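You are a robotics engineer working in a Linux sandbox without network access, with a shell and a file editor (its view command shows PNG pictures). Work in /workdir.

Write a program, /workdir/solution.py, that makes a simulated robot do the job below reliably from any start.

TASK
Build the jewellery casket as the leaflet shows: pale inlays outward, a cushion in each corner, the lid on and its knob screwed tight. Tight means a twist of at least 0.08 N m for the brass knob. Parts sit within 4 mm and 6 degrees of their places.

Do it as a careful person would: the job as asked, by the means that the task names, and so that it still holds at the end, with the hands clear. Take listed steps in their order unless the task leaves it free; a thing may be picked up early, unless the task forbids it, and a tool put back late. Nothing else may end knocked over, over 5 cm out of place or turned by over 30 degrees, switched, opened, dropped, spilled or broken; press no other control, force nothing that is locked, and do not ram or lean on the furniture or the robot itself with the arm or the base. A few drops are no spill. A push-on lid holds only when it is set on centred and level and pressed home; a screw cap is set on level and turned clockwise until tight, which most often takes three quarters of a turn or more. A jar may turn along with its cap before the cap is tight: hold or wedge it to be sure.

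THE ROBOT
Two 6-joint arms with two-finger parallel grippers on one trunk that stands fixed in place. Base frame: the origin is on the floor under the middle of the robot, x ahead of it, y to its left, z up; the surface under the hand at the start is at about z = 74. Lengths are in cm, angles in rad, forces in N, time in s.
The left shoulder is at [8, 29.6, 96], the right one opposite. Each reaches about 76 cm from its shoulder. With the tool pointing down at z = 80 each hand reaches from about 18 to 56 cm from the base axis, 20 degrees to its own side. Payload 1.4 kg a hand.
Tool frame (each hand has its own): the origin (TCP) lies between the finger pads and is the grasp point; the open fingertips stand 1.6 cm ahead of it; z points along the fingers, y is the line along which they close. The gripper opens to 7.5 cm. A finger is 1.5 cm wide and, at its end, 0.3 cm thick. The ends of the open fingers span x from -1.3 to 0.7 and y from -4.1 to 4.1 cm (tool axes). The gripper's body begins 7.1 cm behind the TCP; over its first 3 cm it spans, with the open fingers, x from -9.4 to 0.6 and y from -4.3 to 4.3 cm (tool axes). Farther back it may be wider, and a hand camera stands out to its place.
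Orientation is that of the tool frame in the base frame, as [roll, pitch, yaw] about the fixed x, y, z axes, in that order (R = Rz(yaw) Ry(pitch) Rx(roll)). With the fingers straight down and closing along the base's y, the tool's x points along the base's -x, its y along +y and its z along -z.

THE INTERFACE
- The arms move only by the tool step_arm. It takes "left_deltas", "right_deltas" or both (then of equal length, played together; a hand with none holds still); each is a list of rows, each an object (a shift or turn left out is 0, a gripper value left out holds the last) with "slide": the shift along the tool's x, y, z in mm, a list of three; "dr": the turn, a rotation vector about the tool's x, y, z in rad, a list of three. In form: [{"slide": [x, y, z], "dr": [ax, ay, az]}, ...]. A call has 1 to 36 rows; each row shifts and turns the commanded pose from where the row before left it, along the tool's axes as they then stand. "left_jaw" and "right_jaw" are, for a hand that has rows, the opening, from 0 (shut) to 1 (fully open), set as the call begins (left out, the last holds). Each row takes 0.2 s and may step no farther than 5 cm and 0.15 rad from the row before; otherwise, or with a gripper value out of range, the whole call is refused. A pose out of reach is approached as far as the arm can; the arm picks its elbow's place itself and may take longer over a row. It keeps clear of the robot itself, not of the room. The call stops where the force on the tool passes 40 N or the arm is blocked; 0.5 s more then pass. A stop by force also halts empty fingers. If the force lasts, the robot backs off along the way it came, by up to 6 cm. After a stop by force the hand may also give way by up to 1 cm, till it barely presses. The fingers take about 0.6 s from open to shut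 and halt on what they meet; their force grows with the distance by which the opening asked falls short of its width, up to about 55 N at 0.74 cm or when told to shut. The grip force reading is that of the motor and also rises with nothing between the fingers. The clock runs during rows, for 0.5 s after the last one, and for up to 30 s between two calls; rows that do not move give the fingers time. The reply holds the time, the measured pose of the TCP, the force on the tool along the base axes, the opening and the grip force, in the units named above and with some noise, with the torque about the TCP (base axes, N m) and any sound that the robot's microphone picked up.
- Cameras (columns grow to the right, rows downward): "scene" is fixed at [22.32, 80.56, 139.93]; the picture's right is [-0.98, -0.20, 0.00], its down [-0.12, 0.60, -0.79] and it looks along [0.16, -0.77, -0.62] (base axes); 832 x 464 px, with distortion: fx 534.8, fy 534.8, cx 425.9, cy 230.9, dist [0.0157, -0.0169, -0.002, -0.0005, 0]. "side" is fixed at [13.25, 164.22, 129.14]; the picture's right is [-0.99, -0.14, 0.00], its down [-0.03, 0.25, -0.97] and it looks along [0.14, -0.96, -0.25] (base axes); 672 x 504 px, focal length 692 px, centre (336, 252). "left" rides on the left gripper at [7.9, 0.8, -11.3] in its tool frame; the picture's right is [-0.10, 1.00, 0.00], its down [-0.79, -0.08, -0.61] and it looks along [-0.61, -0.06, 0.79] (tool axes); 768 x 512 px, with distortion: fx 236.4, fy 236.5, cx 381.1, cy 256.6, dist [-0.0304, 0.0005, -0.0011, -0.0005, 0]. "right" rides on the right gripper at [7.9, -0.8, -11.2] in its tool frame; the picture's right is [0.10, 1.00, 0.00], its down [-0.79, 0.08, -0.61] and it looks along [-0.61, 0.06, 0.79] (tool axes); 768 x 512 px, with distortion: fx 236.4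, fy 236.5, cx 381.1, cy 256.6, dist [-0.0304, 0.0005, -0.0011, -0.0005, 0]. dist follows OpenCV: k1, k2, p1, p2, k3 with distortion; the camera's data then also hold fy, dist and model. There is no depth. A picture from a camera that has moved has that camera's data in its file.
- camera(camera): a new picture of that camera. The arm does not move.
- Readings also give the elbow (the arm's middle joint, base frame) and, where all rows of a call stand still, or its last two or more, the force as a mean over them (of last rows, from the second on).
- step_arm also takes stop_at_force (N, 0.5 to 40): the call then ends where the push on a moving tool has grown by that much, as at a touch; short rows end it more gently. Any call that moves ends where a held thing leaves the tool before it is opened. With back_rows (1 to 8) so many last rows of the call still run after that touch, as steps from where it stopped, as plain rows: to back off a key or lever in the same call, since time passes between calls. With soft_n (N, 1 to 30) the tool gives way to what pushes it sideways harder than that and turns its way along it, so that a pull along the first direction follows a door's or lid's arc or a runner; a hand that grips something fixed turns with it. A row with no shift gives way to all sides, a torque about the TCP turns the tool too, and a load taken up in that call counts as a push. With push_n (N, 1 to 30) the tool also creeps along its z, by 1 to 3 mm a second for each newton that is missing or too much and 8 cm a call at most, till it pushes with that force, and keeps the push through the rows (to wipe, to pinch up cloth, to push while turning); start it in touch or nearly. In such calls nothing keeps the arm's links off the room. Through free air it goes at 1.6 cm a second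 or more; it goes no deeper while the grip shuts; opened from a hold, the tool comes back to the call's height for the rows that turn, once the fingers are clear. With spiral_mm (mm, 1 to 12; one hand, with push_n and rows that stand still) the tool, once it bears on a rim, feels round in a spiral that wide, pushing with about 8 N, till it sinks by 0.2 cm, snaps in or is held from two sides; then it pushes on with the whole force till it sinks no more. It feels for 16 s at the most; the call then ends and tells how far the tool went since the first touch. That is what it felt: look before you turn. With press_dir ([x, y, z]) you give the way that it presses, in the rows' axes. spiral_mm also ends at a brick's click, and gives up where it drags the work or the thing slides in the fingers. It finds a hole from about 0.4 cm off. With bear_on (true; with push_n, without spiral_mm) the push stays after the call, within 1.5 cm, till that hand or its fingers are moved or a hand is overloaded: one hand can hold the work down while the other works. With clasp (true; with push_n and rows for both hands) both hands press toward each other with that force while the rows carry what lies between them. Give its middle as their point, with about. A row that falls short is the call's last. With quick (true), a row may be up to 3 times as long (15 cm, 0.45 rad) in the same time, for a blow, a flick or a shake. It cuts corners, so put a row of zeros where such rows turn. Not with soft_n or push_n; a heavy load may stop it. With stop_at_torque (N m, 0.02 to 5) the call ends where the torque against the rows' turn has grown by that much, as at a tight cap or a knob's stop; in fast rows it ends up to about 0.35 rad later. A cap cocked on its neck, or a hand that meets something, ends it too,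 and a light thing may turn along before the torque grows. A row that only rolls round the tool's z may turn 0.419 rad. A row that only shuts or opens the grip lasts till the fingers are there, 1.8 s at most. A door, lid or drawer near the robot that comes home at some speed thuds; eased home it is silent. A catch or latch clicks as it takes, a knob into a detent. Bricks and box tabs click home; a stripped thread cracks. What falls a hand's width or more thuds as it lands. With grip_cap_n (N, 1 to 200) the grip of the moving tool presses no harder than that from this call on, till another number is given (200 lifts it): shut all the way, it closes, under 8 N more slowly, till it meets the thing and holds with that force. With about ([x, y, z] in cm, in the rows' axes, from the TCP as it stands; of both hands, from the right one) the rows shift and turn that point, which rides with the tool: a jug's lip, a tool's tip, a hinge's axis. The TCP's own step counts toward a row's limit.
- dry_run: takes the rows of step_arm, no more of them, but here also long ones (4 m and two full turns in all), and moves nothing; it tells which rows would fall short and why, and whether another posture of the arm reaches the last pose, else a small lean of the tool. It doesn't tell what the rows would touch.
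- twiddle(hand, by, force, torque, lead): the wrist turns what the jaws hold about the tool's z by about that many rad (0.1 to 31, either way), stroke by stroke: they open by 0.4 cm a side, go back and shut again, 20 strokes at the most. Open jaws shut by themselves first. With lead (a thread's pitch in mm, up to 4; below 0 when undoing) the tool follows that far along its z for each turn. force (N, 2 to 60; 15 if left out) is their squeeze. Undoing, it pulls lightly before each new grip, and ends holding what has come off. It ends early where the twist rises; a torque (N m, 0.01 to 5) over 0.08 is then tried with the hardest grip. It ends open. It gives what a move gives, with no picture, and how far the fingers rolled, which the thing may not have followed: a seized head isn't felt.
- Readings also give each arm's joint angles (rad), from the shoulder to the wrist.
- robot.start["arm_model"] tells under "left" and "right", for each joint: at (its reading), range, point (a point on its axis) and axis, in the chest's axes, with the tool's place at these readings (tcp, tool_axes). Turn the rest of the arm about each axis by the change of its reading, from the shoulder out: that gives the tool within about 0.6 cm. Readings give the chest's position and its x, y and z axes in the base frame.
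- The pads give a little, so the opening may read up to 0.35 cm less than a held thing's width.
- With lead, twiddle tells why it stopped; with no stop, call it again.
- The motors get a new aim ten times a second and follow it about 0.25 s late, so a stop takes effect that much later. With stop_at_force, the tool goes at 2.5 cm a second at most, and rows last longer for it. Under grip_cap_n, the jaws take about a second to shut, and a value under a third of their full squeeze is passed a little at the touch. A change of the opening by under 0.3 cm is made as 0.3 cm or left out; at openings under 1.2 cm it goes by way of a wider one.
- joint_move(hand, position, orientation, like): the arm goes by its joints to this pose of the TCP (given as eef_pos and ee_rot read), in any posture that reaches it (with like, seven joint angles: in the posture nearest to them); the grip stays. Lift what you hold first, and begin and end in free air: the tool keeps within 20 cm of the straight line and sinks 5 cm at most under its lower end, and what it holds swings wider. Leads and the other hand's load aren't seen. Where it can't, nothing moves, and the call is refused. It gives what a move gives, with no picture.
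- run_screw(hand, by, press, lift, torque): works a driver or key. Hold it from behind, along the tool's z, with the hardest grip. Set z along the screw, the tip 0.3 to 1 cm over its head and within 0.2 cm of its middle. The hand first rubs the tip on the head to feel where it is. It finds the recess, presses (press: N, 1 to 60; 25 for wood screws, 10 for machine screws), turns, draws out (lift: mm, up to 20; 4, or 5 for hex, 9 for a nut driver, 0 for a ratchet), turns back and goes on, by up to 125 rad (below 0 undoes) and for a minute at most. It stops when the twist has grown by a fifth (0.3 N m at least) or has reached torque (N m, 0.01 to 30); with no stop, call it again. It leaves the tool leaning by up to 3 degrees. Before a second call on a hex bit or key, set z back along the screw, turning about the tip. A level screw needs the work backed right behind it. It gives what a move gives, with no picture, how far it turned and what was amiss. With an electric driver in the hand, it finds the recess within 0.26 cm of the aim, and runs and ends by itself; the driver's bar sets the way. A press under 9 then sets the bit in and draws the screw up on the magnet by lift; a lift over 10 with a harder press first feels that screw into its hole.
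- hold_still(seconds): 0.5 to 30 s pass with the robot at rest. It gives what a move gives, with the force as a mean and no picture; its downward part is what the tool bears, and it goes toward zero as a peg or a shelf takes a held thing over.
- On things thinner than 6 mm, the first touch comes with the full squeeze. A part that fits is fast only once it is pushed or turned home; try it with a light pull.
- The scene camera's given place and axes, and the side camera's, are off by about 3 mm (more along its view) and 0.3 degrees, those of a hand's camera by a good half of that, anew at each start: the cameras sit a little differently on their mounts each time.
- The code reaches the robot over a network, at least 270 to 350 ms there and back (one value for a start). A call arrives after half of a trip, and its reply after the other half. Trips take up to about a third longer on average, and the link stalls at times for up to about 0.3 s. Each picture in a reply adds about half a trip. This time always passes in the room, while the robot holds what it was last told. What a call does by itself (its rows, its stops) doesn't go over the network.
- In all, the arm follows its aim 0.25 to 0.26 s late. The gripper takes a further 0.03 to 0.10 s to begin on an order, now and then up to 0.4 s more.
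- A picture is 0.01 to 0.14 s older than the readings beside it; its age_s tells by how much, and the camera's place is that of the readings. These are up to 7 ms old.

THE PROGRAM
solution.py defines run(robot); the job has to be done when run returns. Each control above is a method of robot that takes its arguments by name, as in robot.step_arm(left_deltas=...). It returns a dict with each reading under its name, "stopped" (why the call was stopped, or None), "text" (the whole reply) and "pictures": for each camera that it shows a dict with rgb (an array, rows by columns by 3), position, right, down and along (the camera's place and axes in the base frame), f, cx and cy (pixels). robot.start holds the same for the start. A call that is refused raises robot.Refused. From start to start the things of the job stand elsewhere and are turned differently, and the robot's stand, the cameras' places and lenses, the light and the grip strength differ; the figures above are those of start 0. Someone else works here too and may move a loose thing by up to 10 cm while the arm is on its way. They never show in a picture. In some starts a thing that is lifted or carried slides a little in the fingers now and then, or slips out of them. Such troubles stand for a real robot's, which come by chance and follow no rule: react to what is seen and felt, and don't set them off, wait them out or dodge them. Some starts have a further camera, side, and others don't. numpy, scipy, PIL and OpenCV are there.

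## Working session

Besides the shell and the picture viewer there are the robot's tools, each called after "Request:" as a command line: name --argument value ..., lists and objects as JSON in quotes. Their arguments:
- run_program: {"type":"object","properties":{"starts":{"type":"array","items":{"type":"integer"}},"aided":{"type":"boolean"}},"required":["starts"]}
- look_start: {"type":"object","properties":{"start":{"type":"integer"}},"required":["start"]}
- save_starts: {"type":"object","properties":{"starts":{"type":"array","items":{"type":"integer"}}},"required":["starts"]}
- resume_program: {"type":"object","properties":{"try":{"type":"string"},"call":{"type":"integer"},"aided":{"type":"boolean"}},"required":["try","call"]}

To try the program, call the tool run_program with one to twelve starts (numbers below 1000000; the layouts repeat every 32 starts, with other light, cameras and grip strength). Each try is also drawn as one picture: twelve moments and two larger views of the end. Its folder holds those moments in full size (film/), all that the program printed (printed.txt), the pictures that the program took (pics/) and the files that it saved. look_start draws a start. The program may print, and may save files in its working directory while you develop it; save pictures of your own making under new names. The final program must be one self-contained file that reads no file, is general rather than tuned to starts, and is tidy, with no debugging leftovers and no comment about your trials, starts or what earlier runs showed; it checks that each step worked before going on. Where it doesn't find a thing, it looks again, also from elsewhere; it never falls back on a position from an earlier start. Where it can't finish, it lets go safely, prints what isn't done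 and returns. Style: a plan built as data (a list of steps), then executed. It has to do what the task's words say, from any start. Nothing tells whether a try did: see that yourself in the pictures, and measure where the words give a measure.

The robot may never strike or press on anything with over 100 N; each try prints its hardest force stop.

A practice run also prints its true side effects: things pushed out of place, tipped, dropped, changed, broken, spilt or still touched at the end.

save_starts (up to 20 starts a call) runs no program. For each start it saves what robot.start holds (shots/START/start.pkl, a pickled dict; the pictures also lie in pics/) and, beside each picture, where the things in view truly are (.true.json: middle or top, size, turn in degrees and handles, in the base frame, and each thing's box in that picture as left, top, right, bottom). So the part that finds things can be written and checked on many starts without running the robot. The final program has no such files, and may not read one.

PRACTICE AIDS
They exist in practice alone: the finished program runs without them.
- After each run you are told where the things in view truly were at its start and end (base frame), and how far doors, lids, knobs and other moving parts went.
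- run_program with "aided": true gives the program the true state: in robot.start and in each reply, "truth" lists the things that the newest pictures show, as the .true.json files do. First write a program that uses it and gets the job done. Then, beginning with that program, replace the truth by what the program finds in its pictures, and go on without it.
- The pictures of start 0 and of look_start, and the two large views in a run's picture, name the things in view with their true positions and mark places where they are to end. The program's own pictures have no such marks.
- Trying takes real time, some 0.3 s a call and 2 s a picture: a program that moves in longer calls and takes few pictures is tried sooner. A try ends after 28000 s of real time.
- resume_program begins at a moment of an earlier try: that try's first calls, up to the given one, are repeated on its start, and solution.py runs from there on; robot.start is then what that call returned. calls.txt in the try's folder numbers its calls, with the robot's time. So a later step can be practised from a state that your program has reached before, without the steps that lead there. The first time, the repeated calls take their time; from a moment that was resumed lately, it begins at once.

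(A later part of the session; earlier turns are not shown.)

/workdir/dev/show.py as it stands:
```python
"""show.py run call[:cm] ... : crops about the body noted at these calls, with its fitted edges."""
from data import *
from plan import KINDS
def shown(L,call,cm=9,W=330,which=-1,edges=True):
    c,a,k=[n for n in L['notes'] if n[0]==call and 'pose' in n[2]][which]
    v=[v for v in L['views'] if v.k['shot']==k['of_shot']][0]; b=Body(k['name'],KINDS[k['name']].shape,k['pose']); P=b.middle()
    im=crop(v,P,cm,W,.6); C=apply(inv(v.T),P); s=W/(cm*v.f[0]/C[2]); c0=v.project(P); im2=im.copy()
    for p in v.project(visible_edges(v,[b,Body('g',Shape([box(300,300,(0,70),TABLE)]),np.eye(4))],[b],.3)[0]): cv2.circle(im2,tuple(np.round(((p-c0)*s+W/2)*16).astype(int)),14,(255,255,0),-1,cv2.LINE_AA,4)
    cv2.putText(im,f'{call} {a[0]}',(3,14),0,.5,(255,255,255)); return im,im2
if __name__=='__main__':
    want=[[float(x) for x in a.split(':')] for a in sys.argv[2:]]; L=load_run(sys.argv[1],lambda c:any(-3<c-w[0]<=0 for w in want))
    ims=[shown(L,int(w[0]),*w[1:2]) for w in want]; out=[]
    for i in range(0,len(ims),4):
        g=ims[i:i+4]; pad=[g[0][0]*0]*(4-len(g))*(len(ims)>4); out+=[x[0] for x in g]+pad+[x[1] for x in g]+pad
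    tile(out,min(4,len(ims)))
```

Request:
run_program --starts '[4000,4009,4020,4021,4024,4027]'

```text
start 4000: the program ran to its end; ended at 1798 s after 1038 calls; force stops 0; side effects: none; picture: runs/034_start4000/film.png
truly, at the start (base frame, cm): corner post middle [40.5, 25.8, 78.2], turned 7.0 degrees; corner post middle [26.6, 26.7, 78.2], turned -94.0 degrees; corner post middle [22.3, 26.8, 77.1], turned -10.0 degrees; corner post middle [23.7, -16.6, 77.1], turned -48.0 degrees; long side panel middle [53.4, 34.5, 77.6], turned -90.0 degrees; long side panel middle [49.1, 34.5, 77.6], turned -90.0 degrees; short end panel middle [44.8, 34.5, 77.6], turned -90.0 degrees; short end panel middle [40.5, 34.5, 77.6], turned -90.0 degrees; long divider middle [36.2, 34.5, 76.8], turned -90.0 degrees; cross divider middle [31.9, 34.5, 76.8], turned -90.0 degrees; cross divider middle [27.6, 34.5, 76.8], turned -90.0 degrees; red velvet cushion middle [37.4, -18.9, 76.5], turned 177.0 degrees; red velvet cushion middle [28.7, -28.7, 76.0], turned 53.0 degrees; red velvet cushion middle [25.0, -7.8, 76.5], turned 69.0 degrees; red velvet cushion middle [23.4, 8.8, 76.2], turned 131.0 degrees; casket lid middle [48.7, -15.0, 77.5], turned -90.0 degrees
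truly, at the end (base frame, cm): corner post middle [50.7, 18.0, 78.6], turned 0.0 degrees; corner post middle [50.6, 2.0, 78.6], turned -91.0 degrees; corner post middle [39.4, 18.1, 78.6], turned 90.0 degrees; corner post middle [39.3, 2.1, 78.6], turned 180.0 degrees; long side panel middle [39.3, 10.1, 79.2], turned -90.0 degrees; long side panel middle [50.7, 10.0, 79.2], turned 90.0 degrees; short end panel middle [44.9, 2.0, 79.2], turned -1.0 degrees; short end panel middle [45.1, 18.1, 79.2], turned 179.0 degrees; long divider middle [45.0, 10.1, 78.4], turned -90.0 degrees; cross divider middle [45.0, 12.6, 78.4], turned 0.0 degrees; cross divider middle [45.0, 7.5, 78.4], turned -1.0 degrees; red velvet cushion middle [48.0, 4.7, 78.1], turned 180.0 degrees; red velvet cushion middle [42.2, 4.7, 78.1], turned -5.0 degrees; red velvet cushion middle [47.8, 15.3, 78.1], turned -89.0 degrees; red velvet cushion middle [42.1, 15.4, 78.1], turned 90.0 degrees; casket lid middle [45.0, 10.1, 82.1], turned -92.0 degrees

start 4009: the program ran to its end; ended at 2602 s after 1454 calls; force stops 0; side effects: none; picture: runs/034_start4009/film.png
truly, at the start (base frame, cm): corner post middle [59.3, 9.4, 76.1], turned -179.0 degrees; corner post middle [55.4, 1.2, 78.2], turned -24.0 degrees; corner post middle [27.2, 27.7, 78.2], turned -162.0 degrees; corner post middle [39.4, -24.3, 78.2], turned 31.0 degrees; long side panel middle [53.4, 19.5, 77.6], turned -90.0 degrees; long side panel middle [49.1, 19.5, 77.6], turned -90.0 degrees; short end panel middle [44.8, 19.5, 77.6], turned -90.0 degrees; short end panel middle [40.5, 19.5, 77.6], turned -90.0 degrees; long divider middle [36.2, 19.5, 76.8], turned -90.0 degrees; cross divider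 middle [31.9, 19.5, 76.8], turned -90.0 degrees; cross divider middle [27.6, 19.5, 76.8], turned -90.0 degrees; red velvet cushion middle [22.5, -13.2, 76.0], turned 9.0 degrees; red velvet cushion middle [27.1, -21.7, 76.5], turned -178.0 degrees; red velvet cushion middle [27.6, -30.4, 76.5], turned -23.0 degrees; red velvet cushion middle [31.2, -41.5, 76.5], turned -113.0 degrees; casket lid middle [48.7, -30.0, 77.5], turned -90.0 degrees
truly, at the end (base frame, cm): corner post middle [39.3, -13.0, 78.6], turned 179.0 degrees; corner post middle [50.7, 3.0, 78.6], turned -1.0 degrees; corner post middle [39.4, 3.0, 78.6], turned 89.0 degrees; corner post middle [50.5, -13.1, 78.6], turned -91.0 degrees; long side panel middle [50.7, -5.2, 79.2], turned 89.0 degrees; long side panel middle [39.3, -4.9, 79.2], turned -90.0 degrees; short end panel middle [45.2, 3.0, 79.2], turned 180.0 degrees; short end panel middle [44.8, -13.0, 79.2], turned -1.0 degrees; long divider middle [45.0, -5.1, 78.4], turned -91.0 degrees; cross divider middle [45.1, -2.4, 78.4], turned -1.0 degrees; cross divider middle [45.0, -7.6, 78.4], turned -1.0 degrees; red velvet cushion middle [47.5, 0.4, 78.1], turned -89.0 degrees; red velvet cushion middle [47.5, -10.5, 78.1], turned -91.0 degrees; red velvet cushion middle [42.1, -10.4, 78.1], turned 89.0 degrees; red velvet cushion middle [42.1, 0.3, 78.1], turned 180.0 degrees; casket lid middle [45.0, -5.0, 82.1], turned -92.0 degrees

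start 4020: the program ran to its end; ended at 1012 s after 470 calls; force stops 0; side effects: none; picture: runs/034_start4020/film.png
truly, at the start (base frame, cm): corner post middle [70.9, 18.6, 74.9], turned -21.0 degrees; corner post middle [33.5, -16.9, 77.1], turned 123.0 degrees; corner post middle [43.8, -0.5, 78.2], turned -165.0 degrees; corner post middle [45.4, 4.1, 78.2], turned -66.0 degrees; long side panel middle [63.4, 14.5, 77.6], turned -90.0 degrees; long side panel middle [59.1, 14.5, 77.6], turned -90.0 degrees; short end panel middle [54.8, 14.5, 77.6], turned -90.0 degrees; short end panel middle [50.5, 14.5, 77.6], turned -90.0 degrees; long divider middle [46.2, 14.5, 76.8], turned -90.0 degrees; cross divider middle [41.9, 14.5, 76.8], turned -90.0 degrees; cross divider middle [37.6, 14.5, 76.8], turned -90.0 degrees; red velvet cushion middle [40.5, -23.4, 76.5], turned 143.0 degrees; red velvet cushion middle [42.1, -46.1, 76.5], turned -128.0 degrees; red velvet cushion middle [33.7, -7.7, 76.3], turned -80.0 degrees; red velvet cushion middle [41.9, -30.6, 76.5], turned -85.0 degrees; casket lid middle [58.7, -35.0, 77.5], turned -90.0 degrees
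truly, at the end (base frame, cm): corner post middle [70.9, 18.6, 74.9], turned -21.0 degrees; corner post middle [47.8, -1.1, 78.6], turned 89.0 degrees; corner post middle [47.6, -17.1, 78.6], turned 179.0 degrees; corner post middle [58.8, -17.3, 78.6], turned -91.0 degrees; long side panel middle [62.2, 15.2, 77.6], turned -91.0 degrees; long side panel middle [57.9, 15.2, 77.6], turned -91.0 degrees; short end panel middle [53.6, 15.3, 77.6], turned -91.0 degrees; short end panel middle [49.3, 15.4, 77.6], turned -91.0 degrees; long divider middle [44.9, 15.5, 76.8], turned -91.0 degrees; cross divider middle [40.6, 15.6, 76.8], turned -91.0 degrees; cross divider middle [36.3, 15.6, 76.8], turned -91.0 degrees; red velvet cushion middle [38.6, -22.3, 76.5], turned 142.0 degrees; red velvet cushion middle [39.9, -45.0, 76.5], turned -128.0 degrees; red velvet cushion middle [44.3, -37.0, 76.5], turned -46.0 degrees; red velvet cushion middle [39.9, -29.5, 76.5], turned -86.0 degrees; casket lid middle [56.7, -34.2, 77.5], turned -91.0 degrees
Stopped, since no post is found that a hand can bring to its place. Not done: fit post, fit long panel, fit short panel, fit long divider, fit cross divider, fit cushion, fit lid, fit knob, tighten knob, fit lid with knob, push_back mat

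start 4021: the program ran to its end; ended at 2060 s after 1319 calls; force stops 0; side effects: none; picture: runs/034_start4021/film.png
truly, at the start (base frame, cm): corner post middle [64.9, 12.1, 74.9], turned -104.0 degrees; corner post middle [26.5, -17.6, 77.1], turned -105.0 degrees; corner post middle [36.6, -9.6, 78.2], turned 21.0 degrees; corner post middle [28.4, -12.7, 77.1], turned 123.0 degrees; long side panel middle [58.4, 24.5, 77.6], turned -90.0 degrees; long side panel middle [54.1, 24.5, 77.6], turned -90.0 degrees; short end panel middle [49.8, 24.5, 77.6], turned -90.0 degrees; short end panel middle [45.5, 24.5, 77.6], turned -90.0 degrees; long divider middle [41.2, 24.5, 76.8], turned -90.0 degrees; cross divider middle [36.9, 24.5, 76.8], turned -90.0 degrees; cross divider middle [32.6, 24.5, 76.8], turned -90.0 degrees; red velvet cushion middle [38.2, 5.2, 76.5], turned -179.0 degrees; red velvet cushion middle [40.2, -28.6, 76.5], turned 2.0 degrees; red velvet cushion middle [28.1, 9.0, 76.1], turned -31.0 degrees; red velvet cushion middle [32.8, -37.9, 76.2], turned -86.0 degrees; casket lid middle [53.7, -25.0, 77.5], turned -90.0 degrees
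truly, at the end (base frame, cm): corner post middle [42.6, -7.6, 78.6], turned -179.0 degrees; corner post middle [53.5, 8.6, 78.6], turned 1.0 degrees; corner post middle [53.8, -7.4, 78.6], turned -88.0 degrees; corner post middle [42.3, 8.4, 78.6], turned 91.0 degrees; long side panel middle [53.7, 0.7, 79.2], turned 91.0 degrees; long side panel middle [42.4, 0.4, 79.2], turned -89.0 degrees; short end panel middle [48.3, -7.5, 79.2], turned 1.0 degrees; short end panel middle [47.9, 8.5, 79.2], turned -179.0 degrees; long divider middle [48.0, 0.5, 78.4], turned -89.0 degrees; cross divider middle [48.1, -2.0, 78.4], turned 2.0 degrees; cross divider middle [48.0, 3.1, 78.4], turned 1.0 degrees; red velvet cushion middle [50.9, -4.8, 78.1], turned 91.0 degrees; red velvet cushion middle [45.1, 5.6, 78.1], turned 180.0 degrees; casket lid middle [48.1, 0.4, 82.1], turned -89.0 degrees; brass knob middle [43.3, -20.8, 76.2], turned 81.0 degrees; blue flannel middle [41.0, 72.2, 76.2], its own corners [[35.6, 71.9, 74.1], [40.4, 79.4, 74.1], [44.7, 80.0, 74.3], [40.9, 60.4, 74.6]], 20% lying open
Stopped, since the fingers did not close on the knob. Not done: fit knob, tighten knob, fit lid with knob, push_back mat

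start 4024: the program ran to its end; ended at 824 s after 416 calls; force stops 0; side effects: none; picture: runs/034_start4024/film.png
truly, at the start (base frame, cm): corner post middle [24.7, -0.4, 78.2], turned -163.0 degrees; corner post middle [18.0, -0.1, 77.1], turned -57.0 degrees; corner post middle [25.9, -12.9, 78.2], turned 175.0 degrees; corner post middle [28.8, 24.4, 78.2], turned -178.0 degrees; long side panel middle [48.4, 34.5, 77.6], turned -90.0 degrees; long side panel middle [44.1, 34.5, 77.6], turned -90.0 degrees; short end panel middle [39.8, 34.5, 77.6], turned -90.0 degrees; short end panel middle [35.5, 34.5, 77.6], turned -90.0 degrees; long divider middle [31.2, 34.5, 76.8], turned -90.0 degrees; cross divider middle [26.9, 34.5, 76.8], turned -90.0 degrees; cross divider middle [22.6, 34.5, 76.8], turned -90.0 degrees; red velvet cushion middle [21.0, -26.3, 76.5], turned 148.0 degrees; red velvet cushion middle [28.9, -29.4, 75.4], turned -115.0 degrees; red velvet cushion middle [19.6, 5.0, 76.5], turned 91.0 degrees; red velvet cushion middle [18.5, -6.3, 76.2], turned -155.0 degrees; casket lid middle [43.7, -15.0, 77.5], turned -90.0 degrees
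truly, at the end (base frame, cm): corner post middle [37.2, 17.9, 78.6], turned 90.0 degrees; corner post middle [18.0, -0.1, 77.1], turned -57.0 degrees; corner post middle [48.4, 1.8, 78.6], turned -89.0 degrees; corner post middle [37.2, 1.8, 78.6], turned -180.0 degrees; long side panel middle [51.2, 34.3, 77.6], turned -90.0 degrees; long side panel middle [46.9, 34.3, 77.6], turned -90.0 degrees; short end panel middle [42.6, 34.3, 77.6], turned -90.0 degrees; short end panel middle [38.3, 34.3, 77.6], turned -90.0 degrees; long divider middle [34.0, 34.3, 76.8], turned -90.0 degrees; cross divider middle [29.7, 34.3, 76.8], turned -90.0 degrees; cross divider middle [25.4, 34.3, 76.8], turned -90.0 degrees; red velvet cushion middle [23.9, -26.5, 76.5], turned 148.0 degrees; red velvet cushion middle [28.9, -29.6, 75.4], turned -114.0 degrees; red velvet cushion middle [22.5, 4.8, 76.5], turned 91.0 degrees; red velvet cushion middle [19.4, -6.3, 75.4], turned -157.0 degrees; casket lid middle [46.6, -15.2, 77.5], turned -90.0 degrees
Stopped, since no post is found that a hand can bring to its place. Not done: fit post, fit long panel, fit short panel, fit long divider, fit cross divider, fit cushion, fit lid, fit knob, tighten knob, fit lid with knob, push_back mat

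start 4027: the program ran to its end; ended at 1815 s after 1013 calls; force stops 0; side effects: none; picture: runs/034_start4027/film.png
truly, at the start (base frame, cm): corner post middle [56.3, 15.0, 78.2], turned 17.0 degrees; corner post middle [53.4, 23.5, 78.2], turned 150.0 degrees; corner post middle [23.8, 8.0, 77.1], turned 18.0 degrees; corner post middle [47.6, -28.7, 74.9], turned -86.0 degrees; long side panel middle [53.4, 34.5, 77.6], turned -90.0 degrees; long side panel middle [49.1, 34.5, 77.6], turned -90.0 degrees; short end panel middle [44.8, 34.5, 77.6], turned -90.0 degrees; short end panel middle [40.5, 34.5, 77.6], turned -90.0 degrees; long divider middle [36.2, 34.5, 76.8], turned -90.0 degrees; cross divider middle [31.9, 34.5, 76.8], turned -90.0 degrees; cross divider middle [27.6, 34.5, 76.8], turned -90.0 degrees; red velvet cushion middle [37.5, -7.4, 76.5], turned -117.0 degrees; red velvet cushion middle [30.7, -25.7, 76.5], turned 112.0 degrees; red velvet cushion middle [36.7, -17.9, 76.5], turned 139.0 degrees; red velvet cushion middle [26.1, -2.0, 76.5], turned 18.0 degrees; casket lid middle [48.7, -15.0, 77.5], turned -90.0 degrees
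truly, at the end (base frame, cm): corner post middle [50.7, 2.0, 78.6], turned -91.0 degrees; corner post middle [39.4, 18.1, 78.6], turned 90.0 degrees; corner post middle [50.7, 18.0, 78.6], turned 0.0 degrees; corner post middle [39.3, 2.0, 78.6], turned 180.0 degrees; long side panel middle [50.7, 9.9, 79.2], turned 90.0 degrees; long side panel middle [39.4, 10.1, 79.2], turned -90.0 degrees; short end panel middle [45.0, 2.0, 79.2], turned -1.0 degrees; short end panel middle [45.1, 18.0, 79.2], turned 180.0 degrees; long divider middle [45.0, 10.0, 78.4], turned -90.0 degrees; cross divider middle [45.1, 12.6, 78.4], turned 0.0 degrees; cross divider middle [45.0, 7.4, 78.4], turned 0.0 degrees; red velvet cushion middle [47.4, 15.4, 78.1], turned 179.0 degrees; red velvet cushion middle [42.5, 4.6, 78.1], turned 90.0 degrees; red velvet cushion middle [48.1, 4.8, 78.1], turned 90.0 degrees; red velvet cushion middle [42.0, 15.3, 78.1], turned -89.0 degrees; casket lid middle [45.0, 10.0, 82.1], turned -92.0 degrees
```

```bash
cd /workdir/runs; for r in 034_start4000 034_start4009 034_start4027; do echo == $r; grep "TROUBLE\|GIVEUP\|CRASH\|DONE\|TEXT" $r/notes.txt | cut -c1-160; done; echo == 4021; grep -n "TROUBLE\|GIVEUP\|CRASH\|knob" 034_start4021/notes.txt | cut -c1-200 | head -70
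```

```text
== 034_start4000
[603] TROUBLE the cushion is not where it was seen
[1036] DONE
== 034_start4009
[146] TROUBLE the post is not where it was seen
[182] TROUBLE the post is not where it was seen
[364] TROUBLE the post lies otherwise than it seemed
[797] TROUBLE (again) the cross divider does not go in
[839] TROUBLE the cross divider does not go in
[1149] TROUBLE the cushion is not where it was seen
[1452] DONE
== 034_start4027
[64] TROUBLE the post has its grooves elsewhere than it seemed
[70] TROUBLE the post lies otherwise than it seemed
[1011] DONE
== 4021
36:[32] candidate knob 0.289 0.522 [0. 0. 0.] [-19.77 -30.11  76.32] 1.0 True False
184:[182] TROUBLE (again) the post does not go in
219:[214] TROUBLE the post does not go in
346:[353] TROUBLE the post lies otherwise than it seemed
494:[532] CHECKPOINT knob
500:[537] inspect knob True 0.37 [0. 0. 0.] 63 [-0.4  0.   0.3  0.   0.   0. ]
504:[540] inspect knob True 0.337 [0. 0. 0.] 64 [-0.9 -0.3  0.   0.   0.   0. ]
524:[562] left knob 0.466 [2.3 0.3 0.  0.  0.  0. ]
1158:[1162] CHECKPOINT knob
1159:[1162] choose knob 0 0 [[1.83]]
1164:[1167] inspect knob True 0.367 [0. 0. 0.] 65 [-0.5 -1.2  0.   0.   0.   0. ]
1167:[1170] inspect knob True 0.386 [0. 0. 0.] 76 [-0.5  0.3  0.   0.   0.   0. ]
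1174:[1176] TROUBLE the right arm was stopped: stopped in row 10 (right hand): the held thing left the tool; the commanded pose is now the measured one
1177:[1178] TROUBLE the knob has slipped from the fingers
1179:[1179] CHECKPOINT knob
1199:[1208] candidate knob 0.412 0.349 [0. 0. 0.] [ -7.16 -19.43  76.28] 1.0 True False
1200:[1208] choose knob 0 0 [[1.83]]
1206:[1215] inspect knob True 0.116 [0. 0. 0.] 66 [-2.1 -5.9  0.   0.   0.   0. ]
1209:[1218] inspect knob True 0.091 [0. 0. 0.] 75 [-3.1 -2.5  0.   0.   0.   0. ]
1215:[1223] TROUBLE the fingers did not close on the knob
1217:[1225] CHECKPOINT knob
1218:[1225] choose knob 0 0 [[1.83]]
1223:[1229] inspect knob True 0.141 [0. 0. 0.] 67 [ 6.2 -1.   0.   0.   0.   0. ]
1226:[1232] inspect knob True 0.081 [0. 0. 0.] 75 [-3.  -2.5  0.   0.   0.   0. ]
1232:[1236] TROUBLE the fingers did not close on the knob
1234:[1238] CHECKPOINT knob
1235:[1238] choose knob 0 0 [[1.83]]
1240:[1242] inspect knob True 0.181 [0. 0. 0.] 65 [ 5.1 -0.2  0.   0.   0.   0. ]
1243:[1245] inspect knob True 0.087 [0. 0. 0.] 75 [-1.5 -1.5  0.   0.   0.   0. ]
1249:[1250] TROUBLE the fingers did not close on the knob
1251:[1252] CHECKPOINT knob
1252:[1252] choose knob 0 0 [[1.83]]
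1257:[1256] inspect knob True 0.168 [0. 0. 0.] 66 [5.8 0.  0.  0.  0.  0. ]
1260:[1259] inspect knob True 0.077 [0. 0. 0.] 75 [-2.7 -3.   0.   0.   0.   0. ]
1266:[1263] TROUBLE the fingers did not close on the knob
1268:[1265] CHECKPOINT knob
1269:[1265] choose knob 0 0 [[1.83]]
1274:[1269] inspect knob True 0.173 [0. 0. 0.] 66 [7.2 1.5 0.  0.  0.  0. ]
1277:[1272] inspect knob True 0.063 [0. 0. 0.] 75 [-3.7 -3.7  0.   0.   0.   0. ]
1283:[1276] TROUBLE the fingers did not close on the knob
1285:[1278] CHECKPOINT knob
1286:[1278] choose knob 0 0 [[1.83]]
1291:[1282] inspect knob True 0.175 [0. 0. 0.] 66 [5.8 0.8 0.  0.  0.  0. ]
1294:[1285] inspect knob True 0.087 [0. 0. 0.] 75 [-2.4 -2.7  0.   0.   0.   0. ]
1300:[1289] TROUBLE the fingers did not close on the knob
1301:[1289] GIVEUP the fingers did not close on the knob
```

```bash
cd /workdir/runs; echo == 4020; grep "TROUBLE\|GIVEUP\|CRASH\|candidate post\|move\|haul \|tracked\|inspect" 034_start4020/notes.txt | cut -c1-190 | head -70
```

```text
== 4020
[32] candidate post 0.849 0.445 [-1. -1.  0.] [-11.2    9.5   78.21] 1.0 True False
[32] candidate post 0.704 0.492 [-1. -1.  0.] [-9.6  14.1  78.21] 1.0 True False
[32] candidate post 0.615 0.413 [-1. -1.  0.] [-21.49  -6.88  77.09] 1.0 True False
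[32] candidate post 0.511 0.42 [-0.25 -0.4  -0.  ] [15.95 28.62 74.93] 0.006 True False
[32] move right [45.35  3.98 78.21] [ 60.51 -18.15  75.45] True 0.0 tool [ -0.  -20.   -0.1]
[39] inspect post True 0.4 [-1. -1. -0.] 65 [ 0.2   0.29 -0.02  0.02  0.01  0.97]
[41] inspect post True 0.344 [-1. -1.  0.] 59 [ 0.08  0.01 -0.02 -0.01 -0.   -0.16]
[78] move right [ 33.42 -16.98  77.09] [49.34 -2.13 75.45] True 0.0 tool [  0.  -15.   -0.1]
[83] inspect post True 0.23 [-1. -1.  0.] 66 [-0.1   0.07  0.36  0.04  0.04  1.11]
[85] inspect post True 0.186 [-1. -1. -0.] 66 [ 0.21 -0.3  -0.06  0.07 -0.06 -0.54]
[126] move right [43.75 -0.62 78.21] [ 49.31 -18.13  75.45] True 0.0 tool [  0.  -10.   -0.1]
[131] inspect post True 0.417 [-1. -1.  0.] 64 [ 0.03  0.02  0.02 -0.04 -0.04  0.41]
[133] inspect post True 0.4 [-1. -1.  0.] 62 [-0.08  0.02  0.04 -0.03 -0.03 -0.12]
[166] move right [33.65 -7.82 76.21] [ 45.88 -38.12  75.1 ] False 0.0 tool [-0.  10.  44.9]
[171] inspect cushion True 0.416 [0. 0. 0.] 62 [-2.54  0.87  2.71  2.35  1.41 -0.54]
[174] inspect cushion True 0.419 [0. 0. 0.] 64 [-2.27  0.42  1.54  1.4  -1.25  1.89]
[198] haul 1.605 left [-15.5    9.    77.05] [0. 1. 0.] [-11.93  14.14   0.  ]
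[236] tracked 0.879 465 [ 1.42 -8.64  0.    0.    0.   -2.11] S [43.03  2.9 ] -2.201
[263] candidate post 0.528 0.4 [-0.36 -0.52 -0.  ] [27.19 16.69 75.01] 0.01 True False
[263] move left [70.85 18.52 75.01] [34.52 14.98 75.99] False 0.0 tool [ -0.  -40.   57.8]
[268] inspect post True 0.331 [-0.36 -1.   -0.  ] 92 [-5.62  1.91 -3.2  -7.75  3.88 -8.33]
[268] TROUBLE the post is out of reach that way
[298] candidate post 0.525 0.345 [-0.22 -0.45  0.  ] [27.18 16.71 75.03] 0.014 True False
[298] TROUBLE no post is found that a hand can bring to its place
[299] move left [70.83 18.55 75.03] [34.52 14.98 75.99] False 0.0 tool [ -0.  -40.   57.8]
[304] inspect post True 0.342 [-0.24 -0.93 -0.  ] 92 [-6.95  1.83 -3.67 -6.22  5.99 -8.76]
[304] TROUBLE the post is out of reach that way
[334] candidate post 0.475 0.354 [-0.49 -0.33 -0.  ] [27.18 16.68 75.01] 0.015 True False
[334] TROUBLE no post is found that a hand can bring to its place
[335] move left [70.83 18.52 75.01] [34.52 14.98 75.99] False 0.0 tool [ -0.  -40.   57.8]
[340] inspect post True 0.342 [-0.5 -0.8 -0. ] 92 [-5.55  2.98 -3.16 -6.47  4.85 -8.08]
[340] TROUBLE the post is out of reach that way
[370] candidate post 0.529 0.4 [-0.3  -0.57  0.  ] [27.2  16.67 75.  ] 0.007 True False
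[370] TROUBLE no post is found that a hand can bring to its place
[371] move left [70.85 18.51 75.  ] [34.52 14.98 75.99] False 0.0 tool [ -0.  -40.   57.8]
[376] inspect post True 0.345 [-0.3 -1.  -0. ] 92 [-4.21  2.31 -3.27 -6.62  2.92 -7.61]
[376] TROUBLE the post is out of reach that way
[406] candidate post 0.526 0.348 [-0.22 -0.43  0.  ] [27.19 16.71 75.02] 0.014 True False
[406] TROUBLE no post is found that a hand can bring to its place
[406] GIVEUP no post is found that a hand can bring to its place
[407] haul 1.559 left [-15.5    9.    77.05] [0.04 1.   0.  ] [ 10.36 -13.14   0.  ]
[440] tracked 0.776 710 [-0.76  8.46 -0.    0.    0.    1.21] S [53.23 -9.27] -0.989
[468] candidate post 0.518 0.409 [-0.24 -0.44  0.  ] [17.13 28.06 74.96] 0.002 True False
```

```bash
cd /workdir/runs; sed -n '1158,1216p' 034_start4021/notes.txt | cut -c1-170 | grep -v "follow\|look"; cd ../dev; cat shw.py; python shw.py 034_start4021 1170:8 1215:8 1218:8 1229:8 1232:8
```

```text
[1162] CHECKPOINT knob
[1162] choose knob 0 0 [[1.83]]
[1162] move right [ 38.15 -17.45  76.35] [45.46  4.01 82.36] True 0.0 tool [  0.  -20.   59.9]
[1164] rebase [-1.31  4.68 -7.86  5.9   1.17 -0.5 ]
[1167] inspect knob True 0.367 [0. 0. 0.] 65 [-0.5 -1.2  0.   0.   0.   0. ]
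[1170] inspect knob True 0.386 [0. 0. 0.] 76 [-0.5  0.3  0.   0.   0.   0. ]
[1171] nudged 0.5 hover 0.549
[1173] jaw 0 20 -> 2.37 16.0
[1176] TEXT ['stopped in row 10 (right hand): the held thing left the tool; the commanded pose is now the measured one']
[1176] TROUBLE the right arm was stopped: stopped in row 10 (right hand): the held thing left the tool; the commanded pose is now the measured one
[1178] rebase [ 1.72  0.19  1.6  -0.58  0.01 -0.12]
[1178] TROUBLE the knob has slipped from the fingers
[1179] CHECKPOINT knob
[1182] scene 0.9
[1208] candidate knob 0.412 0.349 [0. 0. 0.] [ -7.16 -19.43  76.28] 1.0 True False
[1208] choose knob 0 0 [[1.83]]
[1208] move right [ 38.27 -15.41  76.28] [45.46  4.01 82.36] True 0.0 tool [  0.  -20.   59.9]
[1212] rebase [ 0.54 -2.35  1.05 -0.54 -0.66  0.88]
[1215] inspect knob True 0.116 [0. 0. 0.] 66 [-2.1 -5.9  0.   0.   0.   0. ]
[1218] inspect knob True 0.091 [0. 0. 0.] 75 [-3.1 -2.5  0.   0.   0.   0. ]
[1220] nudged 1.6 0.8 hover 1.077
[1222] jaw 0 20 -> 1.55 15.9
[1223] jaw 3.8 200 -> 3.85 0.1
[1223] TROUBLE the fingers did not close on the knob
"""shw.py run call[:cm] ... : like show.py, but the hand camera's picture (top) with fitted edges (below)."""
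from data import *
from plan import KINDS
def shown(L,call,cm=9,W=330):
    c,a,k=[n for n in L['notes'] if n[0]==call and 'pose' in n[2]][-1]
    v=[v for v in L['views'] if v.k['shot']<=k['of_shot'] and v.what[0]=='look'][-1]; b=Body(k['name'],KINDS[k['name']].shape,k['pose']); P=b.middle()
    im=crop(v,P,cm,W,.6); C=apply(inv(v.T),P); s=W/(cm*v.f[0]/C[2]); c0=v.project(P); im2=im.copy()
    for p in v.project(visible_edges(v,[b,Body('g',Shape([box(300,300,(0,70),TABLE)]),np.eye(4))],[b],.3)[0]): cv2.circle(im2,tuple(np.round(((p-c0)*s+W/2)*16).astype(int)),14,(255,255,0),-1,cv2.LINE_AA,4)
    cv2.putText(im,f'{call} {a[0]}',(3,14),0,.5,(255,255,255)); return im,im2
if __name__=='__main__':
    want=[[float(x) for x in a.split(':')] for a in sys.argv[2:]]; L=load_run(sys.argv[1],lambda c:any(-3<c-w[0]<=0 for w in want))
    ims=[shown(L,int(w[0]),*w[1:2]) for w in want]; out=[]
    for i in range(0,len(ims),4):
        g=ims[i:i+4]; pad=[g[0][0]*0]*(4-len(g))*(len(ims)>4); out+=[x[0] for x in g]+pad+[x[1] for x in g]+pad
    tile(out,min(4,len(ims)))
```

View /workdir/v/a.png

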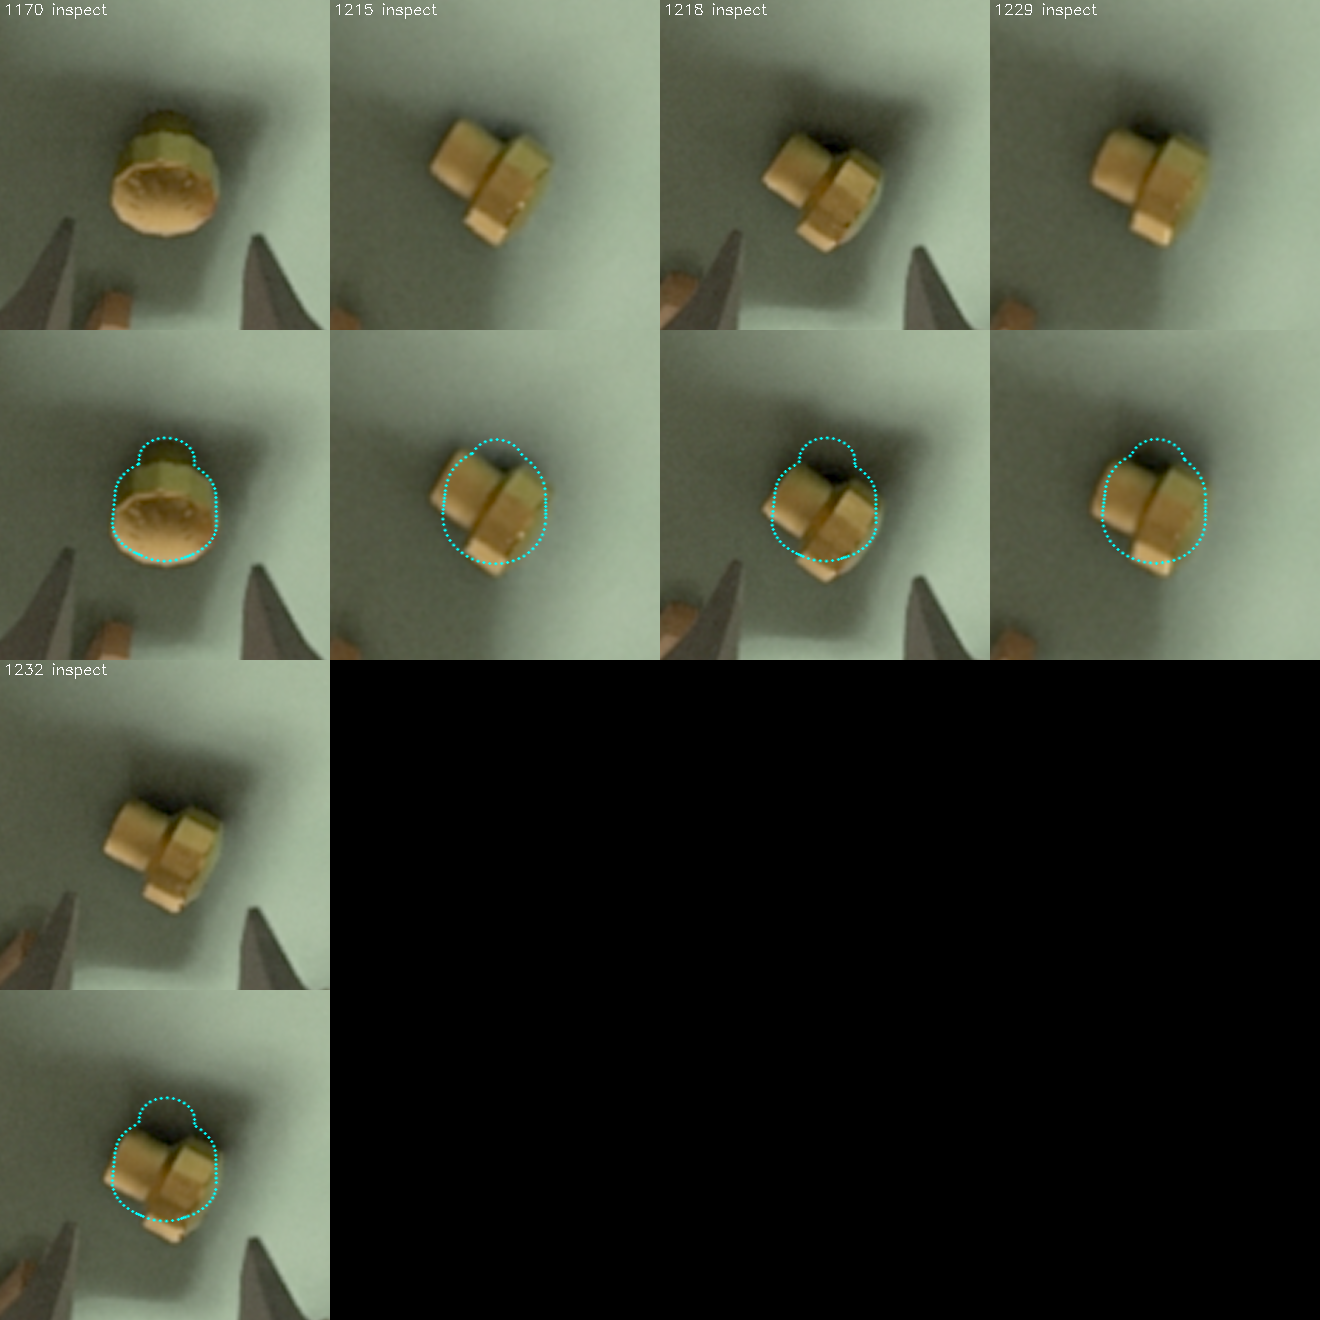

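```bash
cd /workdir/runs; for r in 02[1-9]_* 03*; do n=$(grep -c "left the tool\|slipped from" $r/notes.txt 2>/dev/null); if [ "$n" != "0" ] && [ -n "$n" ]; then echo == $r; grep "CHECKPOINT\|TROUBLE.*left the tool\|slipped from" $r/notes.txt | grep -B1 "TROUBLE" | cut -c1-130; fi; done; ls -d 02[1-9]_* 03* | wc -l; grep -h "TROUBLE.*not where" 03*/notes.txt | cut -d' ' -f2- | sort | uniq -c
```

```text
== 027_start26
[921] CHECKPOINT knob
[1216] TROUBLE the left arm was stopped: stopped in row 26 (left hand): the held thing left the tool; the commanded pose is now th
[1218] TROUBLE the knob has slipped from the fingers
== 032_start3039
[1180] CHECKPOINT tighten
[1338] TROUBLE the left arm was stopped: stopped in row 28 (left hand): the held thing left the tool; the commanded pose is now th
== 034_start4021
[1162] CHECKPOINT knob
[1176] TROUBLE the right arm was stopped: stopped in row 10 (right hand): the held thing left the tool; the commanded pose is now 
[1178] TROUBLE the knob has slipped from the fingers
55
      5 TROUBLE the cushion is not where it was seen
      1 TROUBLE the long panel is not where it was seen
     23 TROUBLE the post is not where it was seen
```

```bash
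cd /workdir/runs; echo == 4024; grep "TROUBLE\|GIVEUP\|CRASH\|candidate post\|move\|haul \|tracked\|inspect\|choose" 034_start4024/notes.txt | cut -c1-170 | head -50
```

```text
== 4024
[32] candidate post 0.687 0.481 [-1. -1.  0.] [-11.22  14.41  78.22] 1.0 True False
[32] candidate post 0.68 0.441 [-1. -1.  0.] [-14.09 -22.91  78.2 ] 1.0 True False
[32] candidate post 0.598 0.428 [-1. -1.  0.] [-15.3  -10.4   78.21] 1.0 True False
[32] candidate post 0.56 0.23 [-1. -1. -0.] [-22.01 -10.08  77.1 ] 1.0 True False
[32] candidate post 0.514 -0.118 [0. 0. 0.] [-23.63 -19.36  74.76] -0.017 True True
[32] candidate post 0.504 -0.123 [-0.2  -0.16 -0.  ] [-24.52  18.74  75.17] 0.07 True True
[32] candidate post 0.5 -0.16 [-0.39 -0.14  0.  ] [-24.4   14.18  75.5 ] 0.06 True True
[32] candidate post 0.497 -0.203 [-0.59 -0.13 -0.  ] [-24.47   6.59  75.43] 0.082 True True
[32] candidate post 0.495 -0.245 [-0.  -0.8  0. ] [-24.48   3.27  75.09] 0.055 True True
[32] candidate post 0.49 -0.131 [-0.01 -0.42  0.  ] [-24.46  18.09  75.16] 0.034 True True
[32] candidate post 0.488 -0.202 [-0.63 -0.21 -0.  ] [-24.52   8.15  75.39] 0.073 True True
[32] candidate post 0.485 -0.241 [-0.18 -0.98 -0.  ] [-24.34 -24.87  74.84] -0.031 True True
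[32] candidate post 0.47 -0.211 [-0.04 -0.11 -0.  ] [-24.52  -2.93  75.18] 0.048 True True
[32] candidate post 0.469 -0.213 [-0.01 -0.81  0.  ] [-24.14 -29.25  75.01] 0.016 True True
[32] candidate post 0.462 -0.249 [-0.03 -0.    0.  ] [-24.77 -35.21  75.09] 0.016 True True
[32] choose post 0 3 [[1.62 3.51 2.2   inf]
[32] choose post 1 1 [[1.62 3.51 2.2   inf]
[32] move right [ 25.97 -12.61  78.2 ] [45.67  2.29 75.45] True 0.0 tool [  0.   -15.    89.96]
[39] inspect post True 0.38 [-1. -1.  0.] 64 [-0.29  0.02 -0.01 -0.03 -0.01  1.16]
[41] inspect post True 0.333 [-1. -1.  0.] 67 [ 0.21  0.25  0.01 -0.   -0.    1.72]
[86] choose post 0 2 [[1.62 2.2   inf]
[86] choose post 1 1 [[1.62 2.2   inf]
[86] move left [24.77 -0.1  78.21] [34.48 18.29 75.45] True 0.0 tool [  0.     0.   -90.04]
[93] inspect post True 0.395 [-1. -1.  0.] 66 [-0.18  0.19  0.01 -0.02 -0.    1.61]
[95] inspect post True 0.39 [-1. -1.  0.] 66 [-0.12 -0.09  0.01 -0.01 -0.01 -0.99]
[128] choose post 0 1 [[1.62  inf]
[128] move right [18.06  0.23 77.1 ] [24.57 -3.2  75.1 ] False -24.0 tool [  0.    30.   -45.04]
[135] inspect post True 0.056 [-1.   -0.07 -0.  ] 56 [15.65 -9.99  0.28  0.01 -0.01  9.8 ]
[135] TROUBLE the post lies otherwise than it seemed
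[137] choose post 0 1 [[ 1.62 11.73]
[137] move left [19.62 -0.77 77.12] [45.68 18.29 75.45] True -24.0 tool [ 0.   15.   89.96]
[144] inspect post True 0.2 [-1. -1.  0.] 60 [-15.01   9.69   0.    -0.06  -0.01  -9.95]
[144] TROUBLE the post lies otherwise than it seemed
[146] choose post 0 1 [[1.62  inf]
[146] choose post 1 0 [[1.62  inf]
[146] move left [28.87 24.71 78.22] [34.47  2.29 75.45] True 0.0 tool [ 0.    0.   -0.04]
[151] inspect post True 0.408 [-1. -1. -0.] 69 [-0.17  0.1   0.01 -0.01 -0.01 -0.49]
[153] inspect post True 0.414 [-1. -1. -0.] 70 [-0.08  0.03  0.01  0.01 -0.02  0.57]
[206] choose post 0 0 [[inf]]
[206] haul 1.334 left [-15.5    1.5   77.05] [0. 1. 0.] [2.8 0.  0. ]
[238] tracked 0.818 381 [ 2.12 -2.34 -0.    0.    0.    0.17] S [42.92 10.12] 0.131
[265] candidate post 0.572 -0.145 [-0.19 -0.23  0.  ] [-26.94   0.77  75.1 ] -0.001 True True
[265] candidate post 0.57 -0.284 [-0.71 -0.72 -0.  ] [-27.46  12.65  74.74] -0.032 True True
[265] candidate post 0.564 -0.277 [-0.24 -0.46 -0.  ] [-26.97 -21.75  74.86] 0.017 True True
[265] candidate post 0.561 -0.172 [-0.3  -0.86  0.  ] [-27.26   8.84  74.89] 0.008 True True
[265] candidate post 0.549 -0.181 [-0.44 -0.94 -0.  ] [-27.07  19.33  75.13] 0.05 True True
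[265] candidate post 0.548 -0.177 [-0.19 -0.92 -0.  ] [-27.23   7.29  74.95] 0.005 True True
[265] candidate post 0.547 -0.257 [-0.06 -0.76 -0.  ] [-26.82 -34.69  74.77] -0.01 True True
[265] candidate post 0.542 -0.269 [-0.03 -0.7   0.  ] [-26.84 -37.86  74.78] -0.004 True True
[265] candidate post 0.541 -0.238 [-0.1  -0.07  0.  ] [-27.3  -27.88  74.94] 0.017 True True
```

```bash
cd /workdir/dev; python shw.py 034_start4024 135:16 144:16; cp ../v/a.png ../v/b.png; cat full.py; python full.py 034_start4024 135 144; sed -n '/^\[128\]/,/^\[146\]/p' ../runs/034_start4024/notes.txt | cut -c1-170 | head -50
```

```text
"""full.py run call...: whole pictures"""
from data import *
calls=[int(c) for c in sys.argv[2:]]; L=load_run(sys.argv[1],lambda c:c in calls)
ims=[cv2.resize(bgr(v),(660,440),interpolation=cv2.INTER_AREA) for v in L['views']]
for im,v in zip(ims,L['views']): cv2.putText(im,str(v.call),(3,14),0,.5,(255,255,255))
tile(ims+[ims[0]*0]*(len(ims)%2),2)
[128] follow left 2 q err [-3.  1. -2.  1.  3.  1.]
[128] CHECKPOINT post
[128] choose post 0 1 [[1.62  inf]
 [0.77  inf]]
[128] move right [18.06  0.23 77.1 ] [24.57 -3.2  75.1 ] False -24.0 tool [  0.    30.   -45.04]
[130] follow left 16 q err [-1. -0.  3. -4.  4.  2.]
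[132] rebase [-0.38 -7.31  9.57 -0.26 -1.35  2.29]
[134] follow right 18 q err [-3. -3. -6.  9. -7.  2.]
[135] look right 0.91 736 [ 3.95 -1.   -1.86 -0.38 -0.45  0.05]
[135] levels [(True, 4, array([-20.45, -11.07,  74.  ])), (True, -17, array([-20.53,  -8.85,  75.1 ]))]
[135] inspect post True 0.056 [-1.   -0.07 -0.  ] 56 [15.65 -9.99  0.28  0.01 -0.01  9.8 ]
[135] TROUBLE the post lies otherwise than it seemed
[137] follow right 1 q err [-1. -0.  2.  0. -1. -2.]
[137] CHECKPOINT post
[137] choose post 0 1 [[ 1.62 11.73]
 [ 0.77 12.03]]
[137] move left [19.62 -0.77 77.12] [45.68 18.29 75.45] True -24.0 tool [ 0.   15.   89.96]
[139] follow right 22 q err [ 2.  2.  1. -3.  5. -5.]
[141] rebase [ 0.1  -1.81 -3.59 -0.83  0.13 -0.39]
[143] follow left 18 q err [ 2. -4.  4. -0.  8.  2.]
[144] look left 0.83 728 [ 0.63  0.19 -0.99  0.24 -0.28  0.09]
[144] levels [(True, 16, array([-21.95, -10.1 ,  74.  ])), (False, 16, array([-22.07, -10.18,  75.1 ]))]
[144] inspect post True 0.2 [-1. -1.  0.] 60 [-15.01   9.69   0.    -0.06  -0.01  -9.95]
[144] TROUBLE the post lies otherwise than it seemed
[146] follow left 1 q err [ 1.  2. -0. -1.  1.  1.]
```

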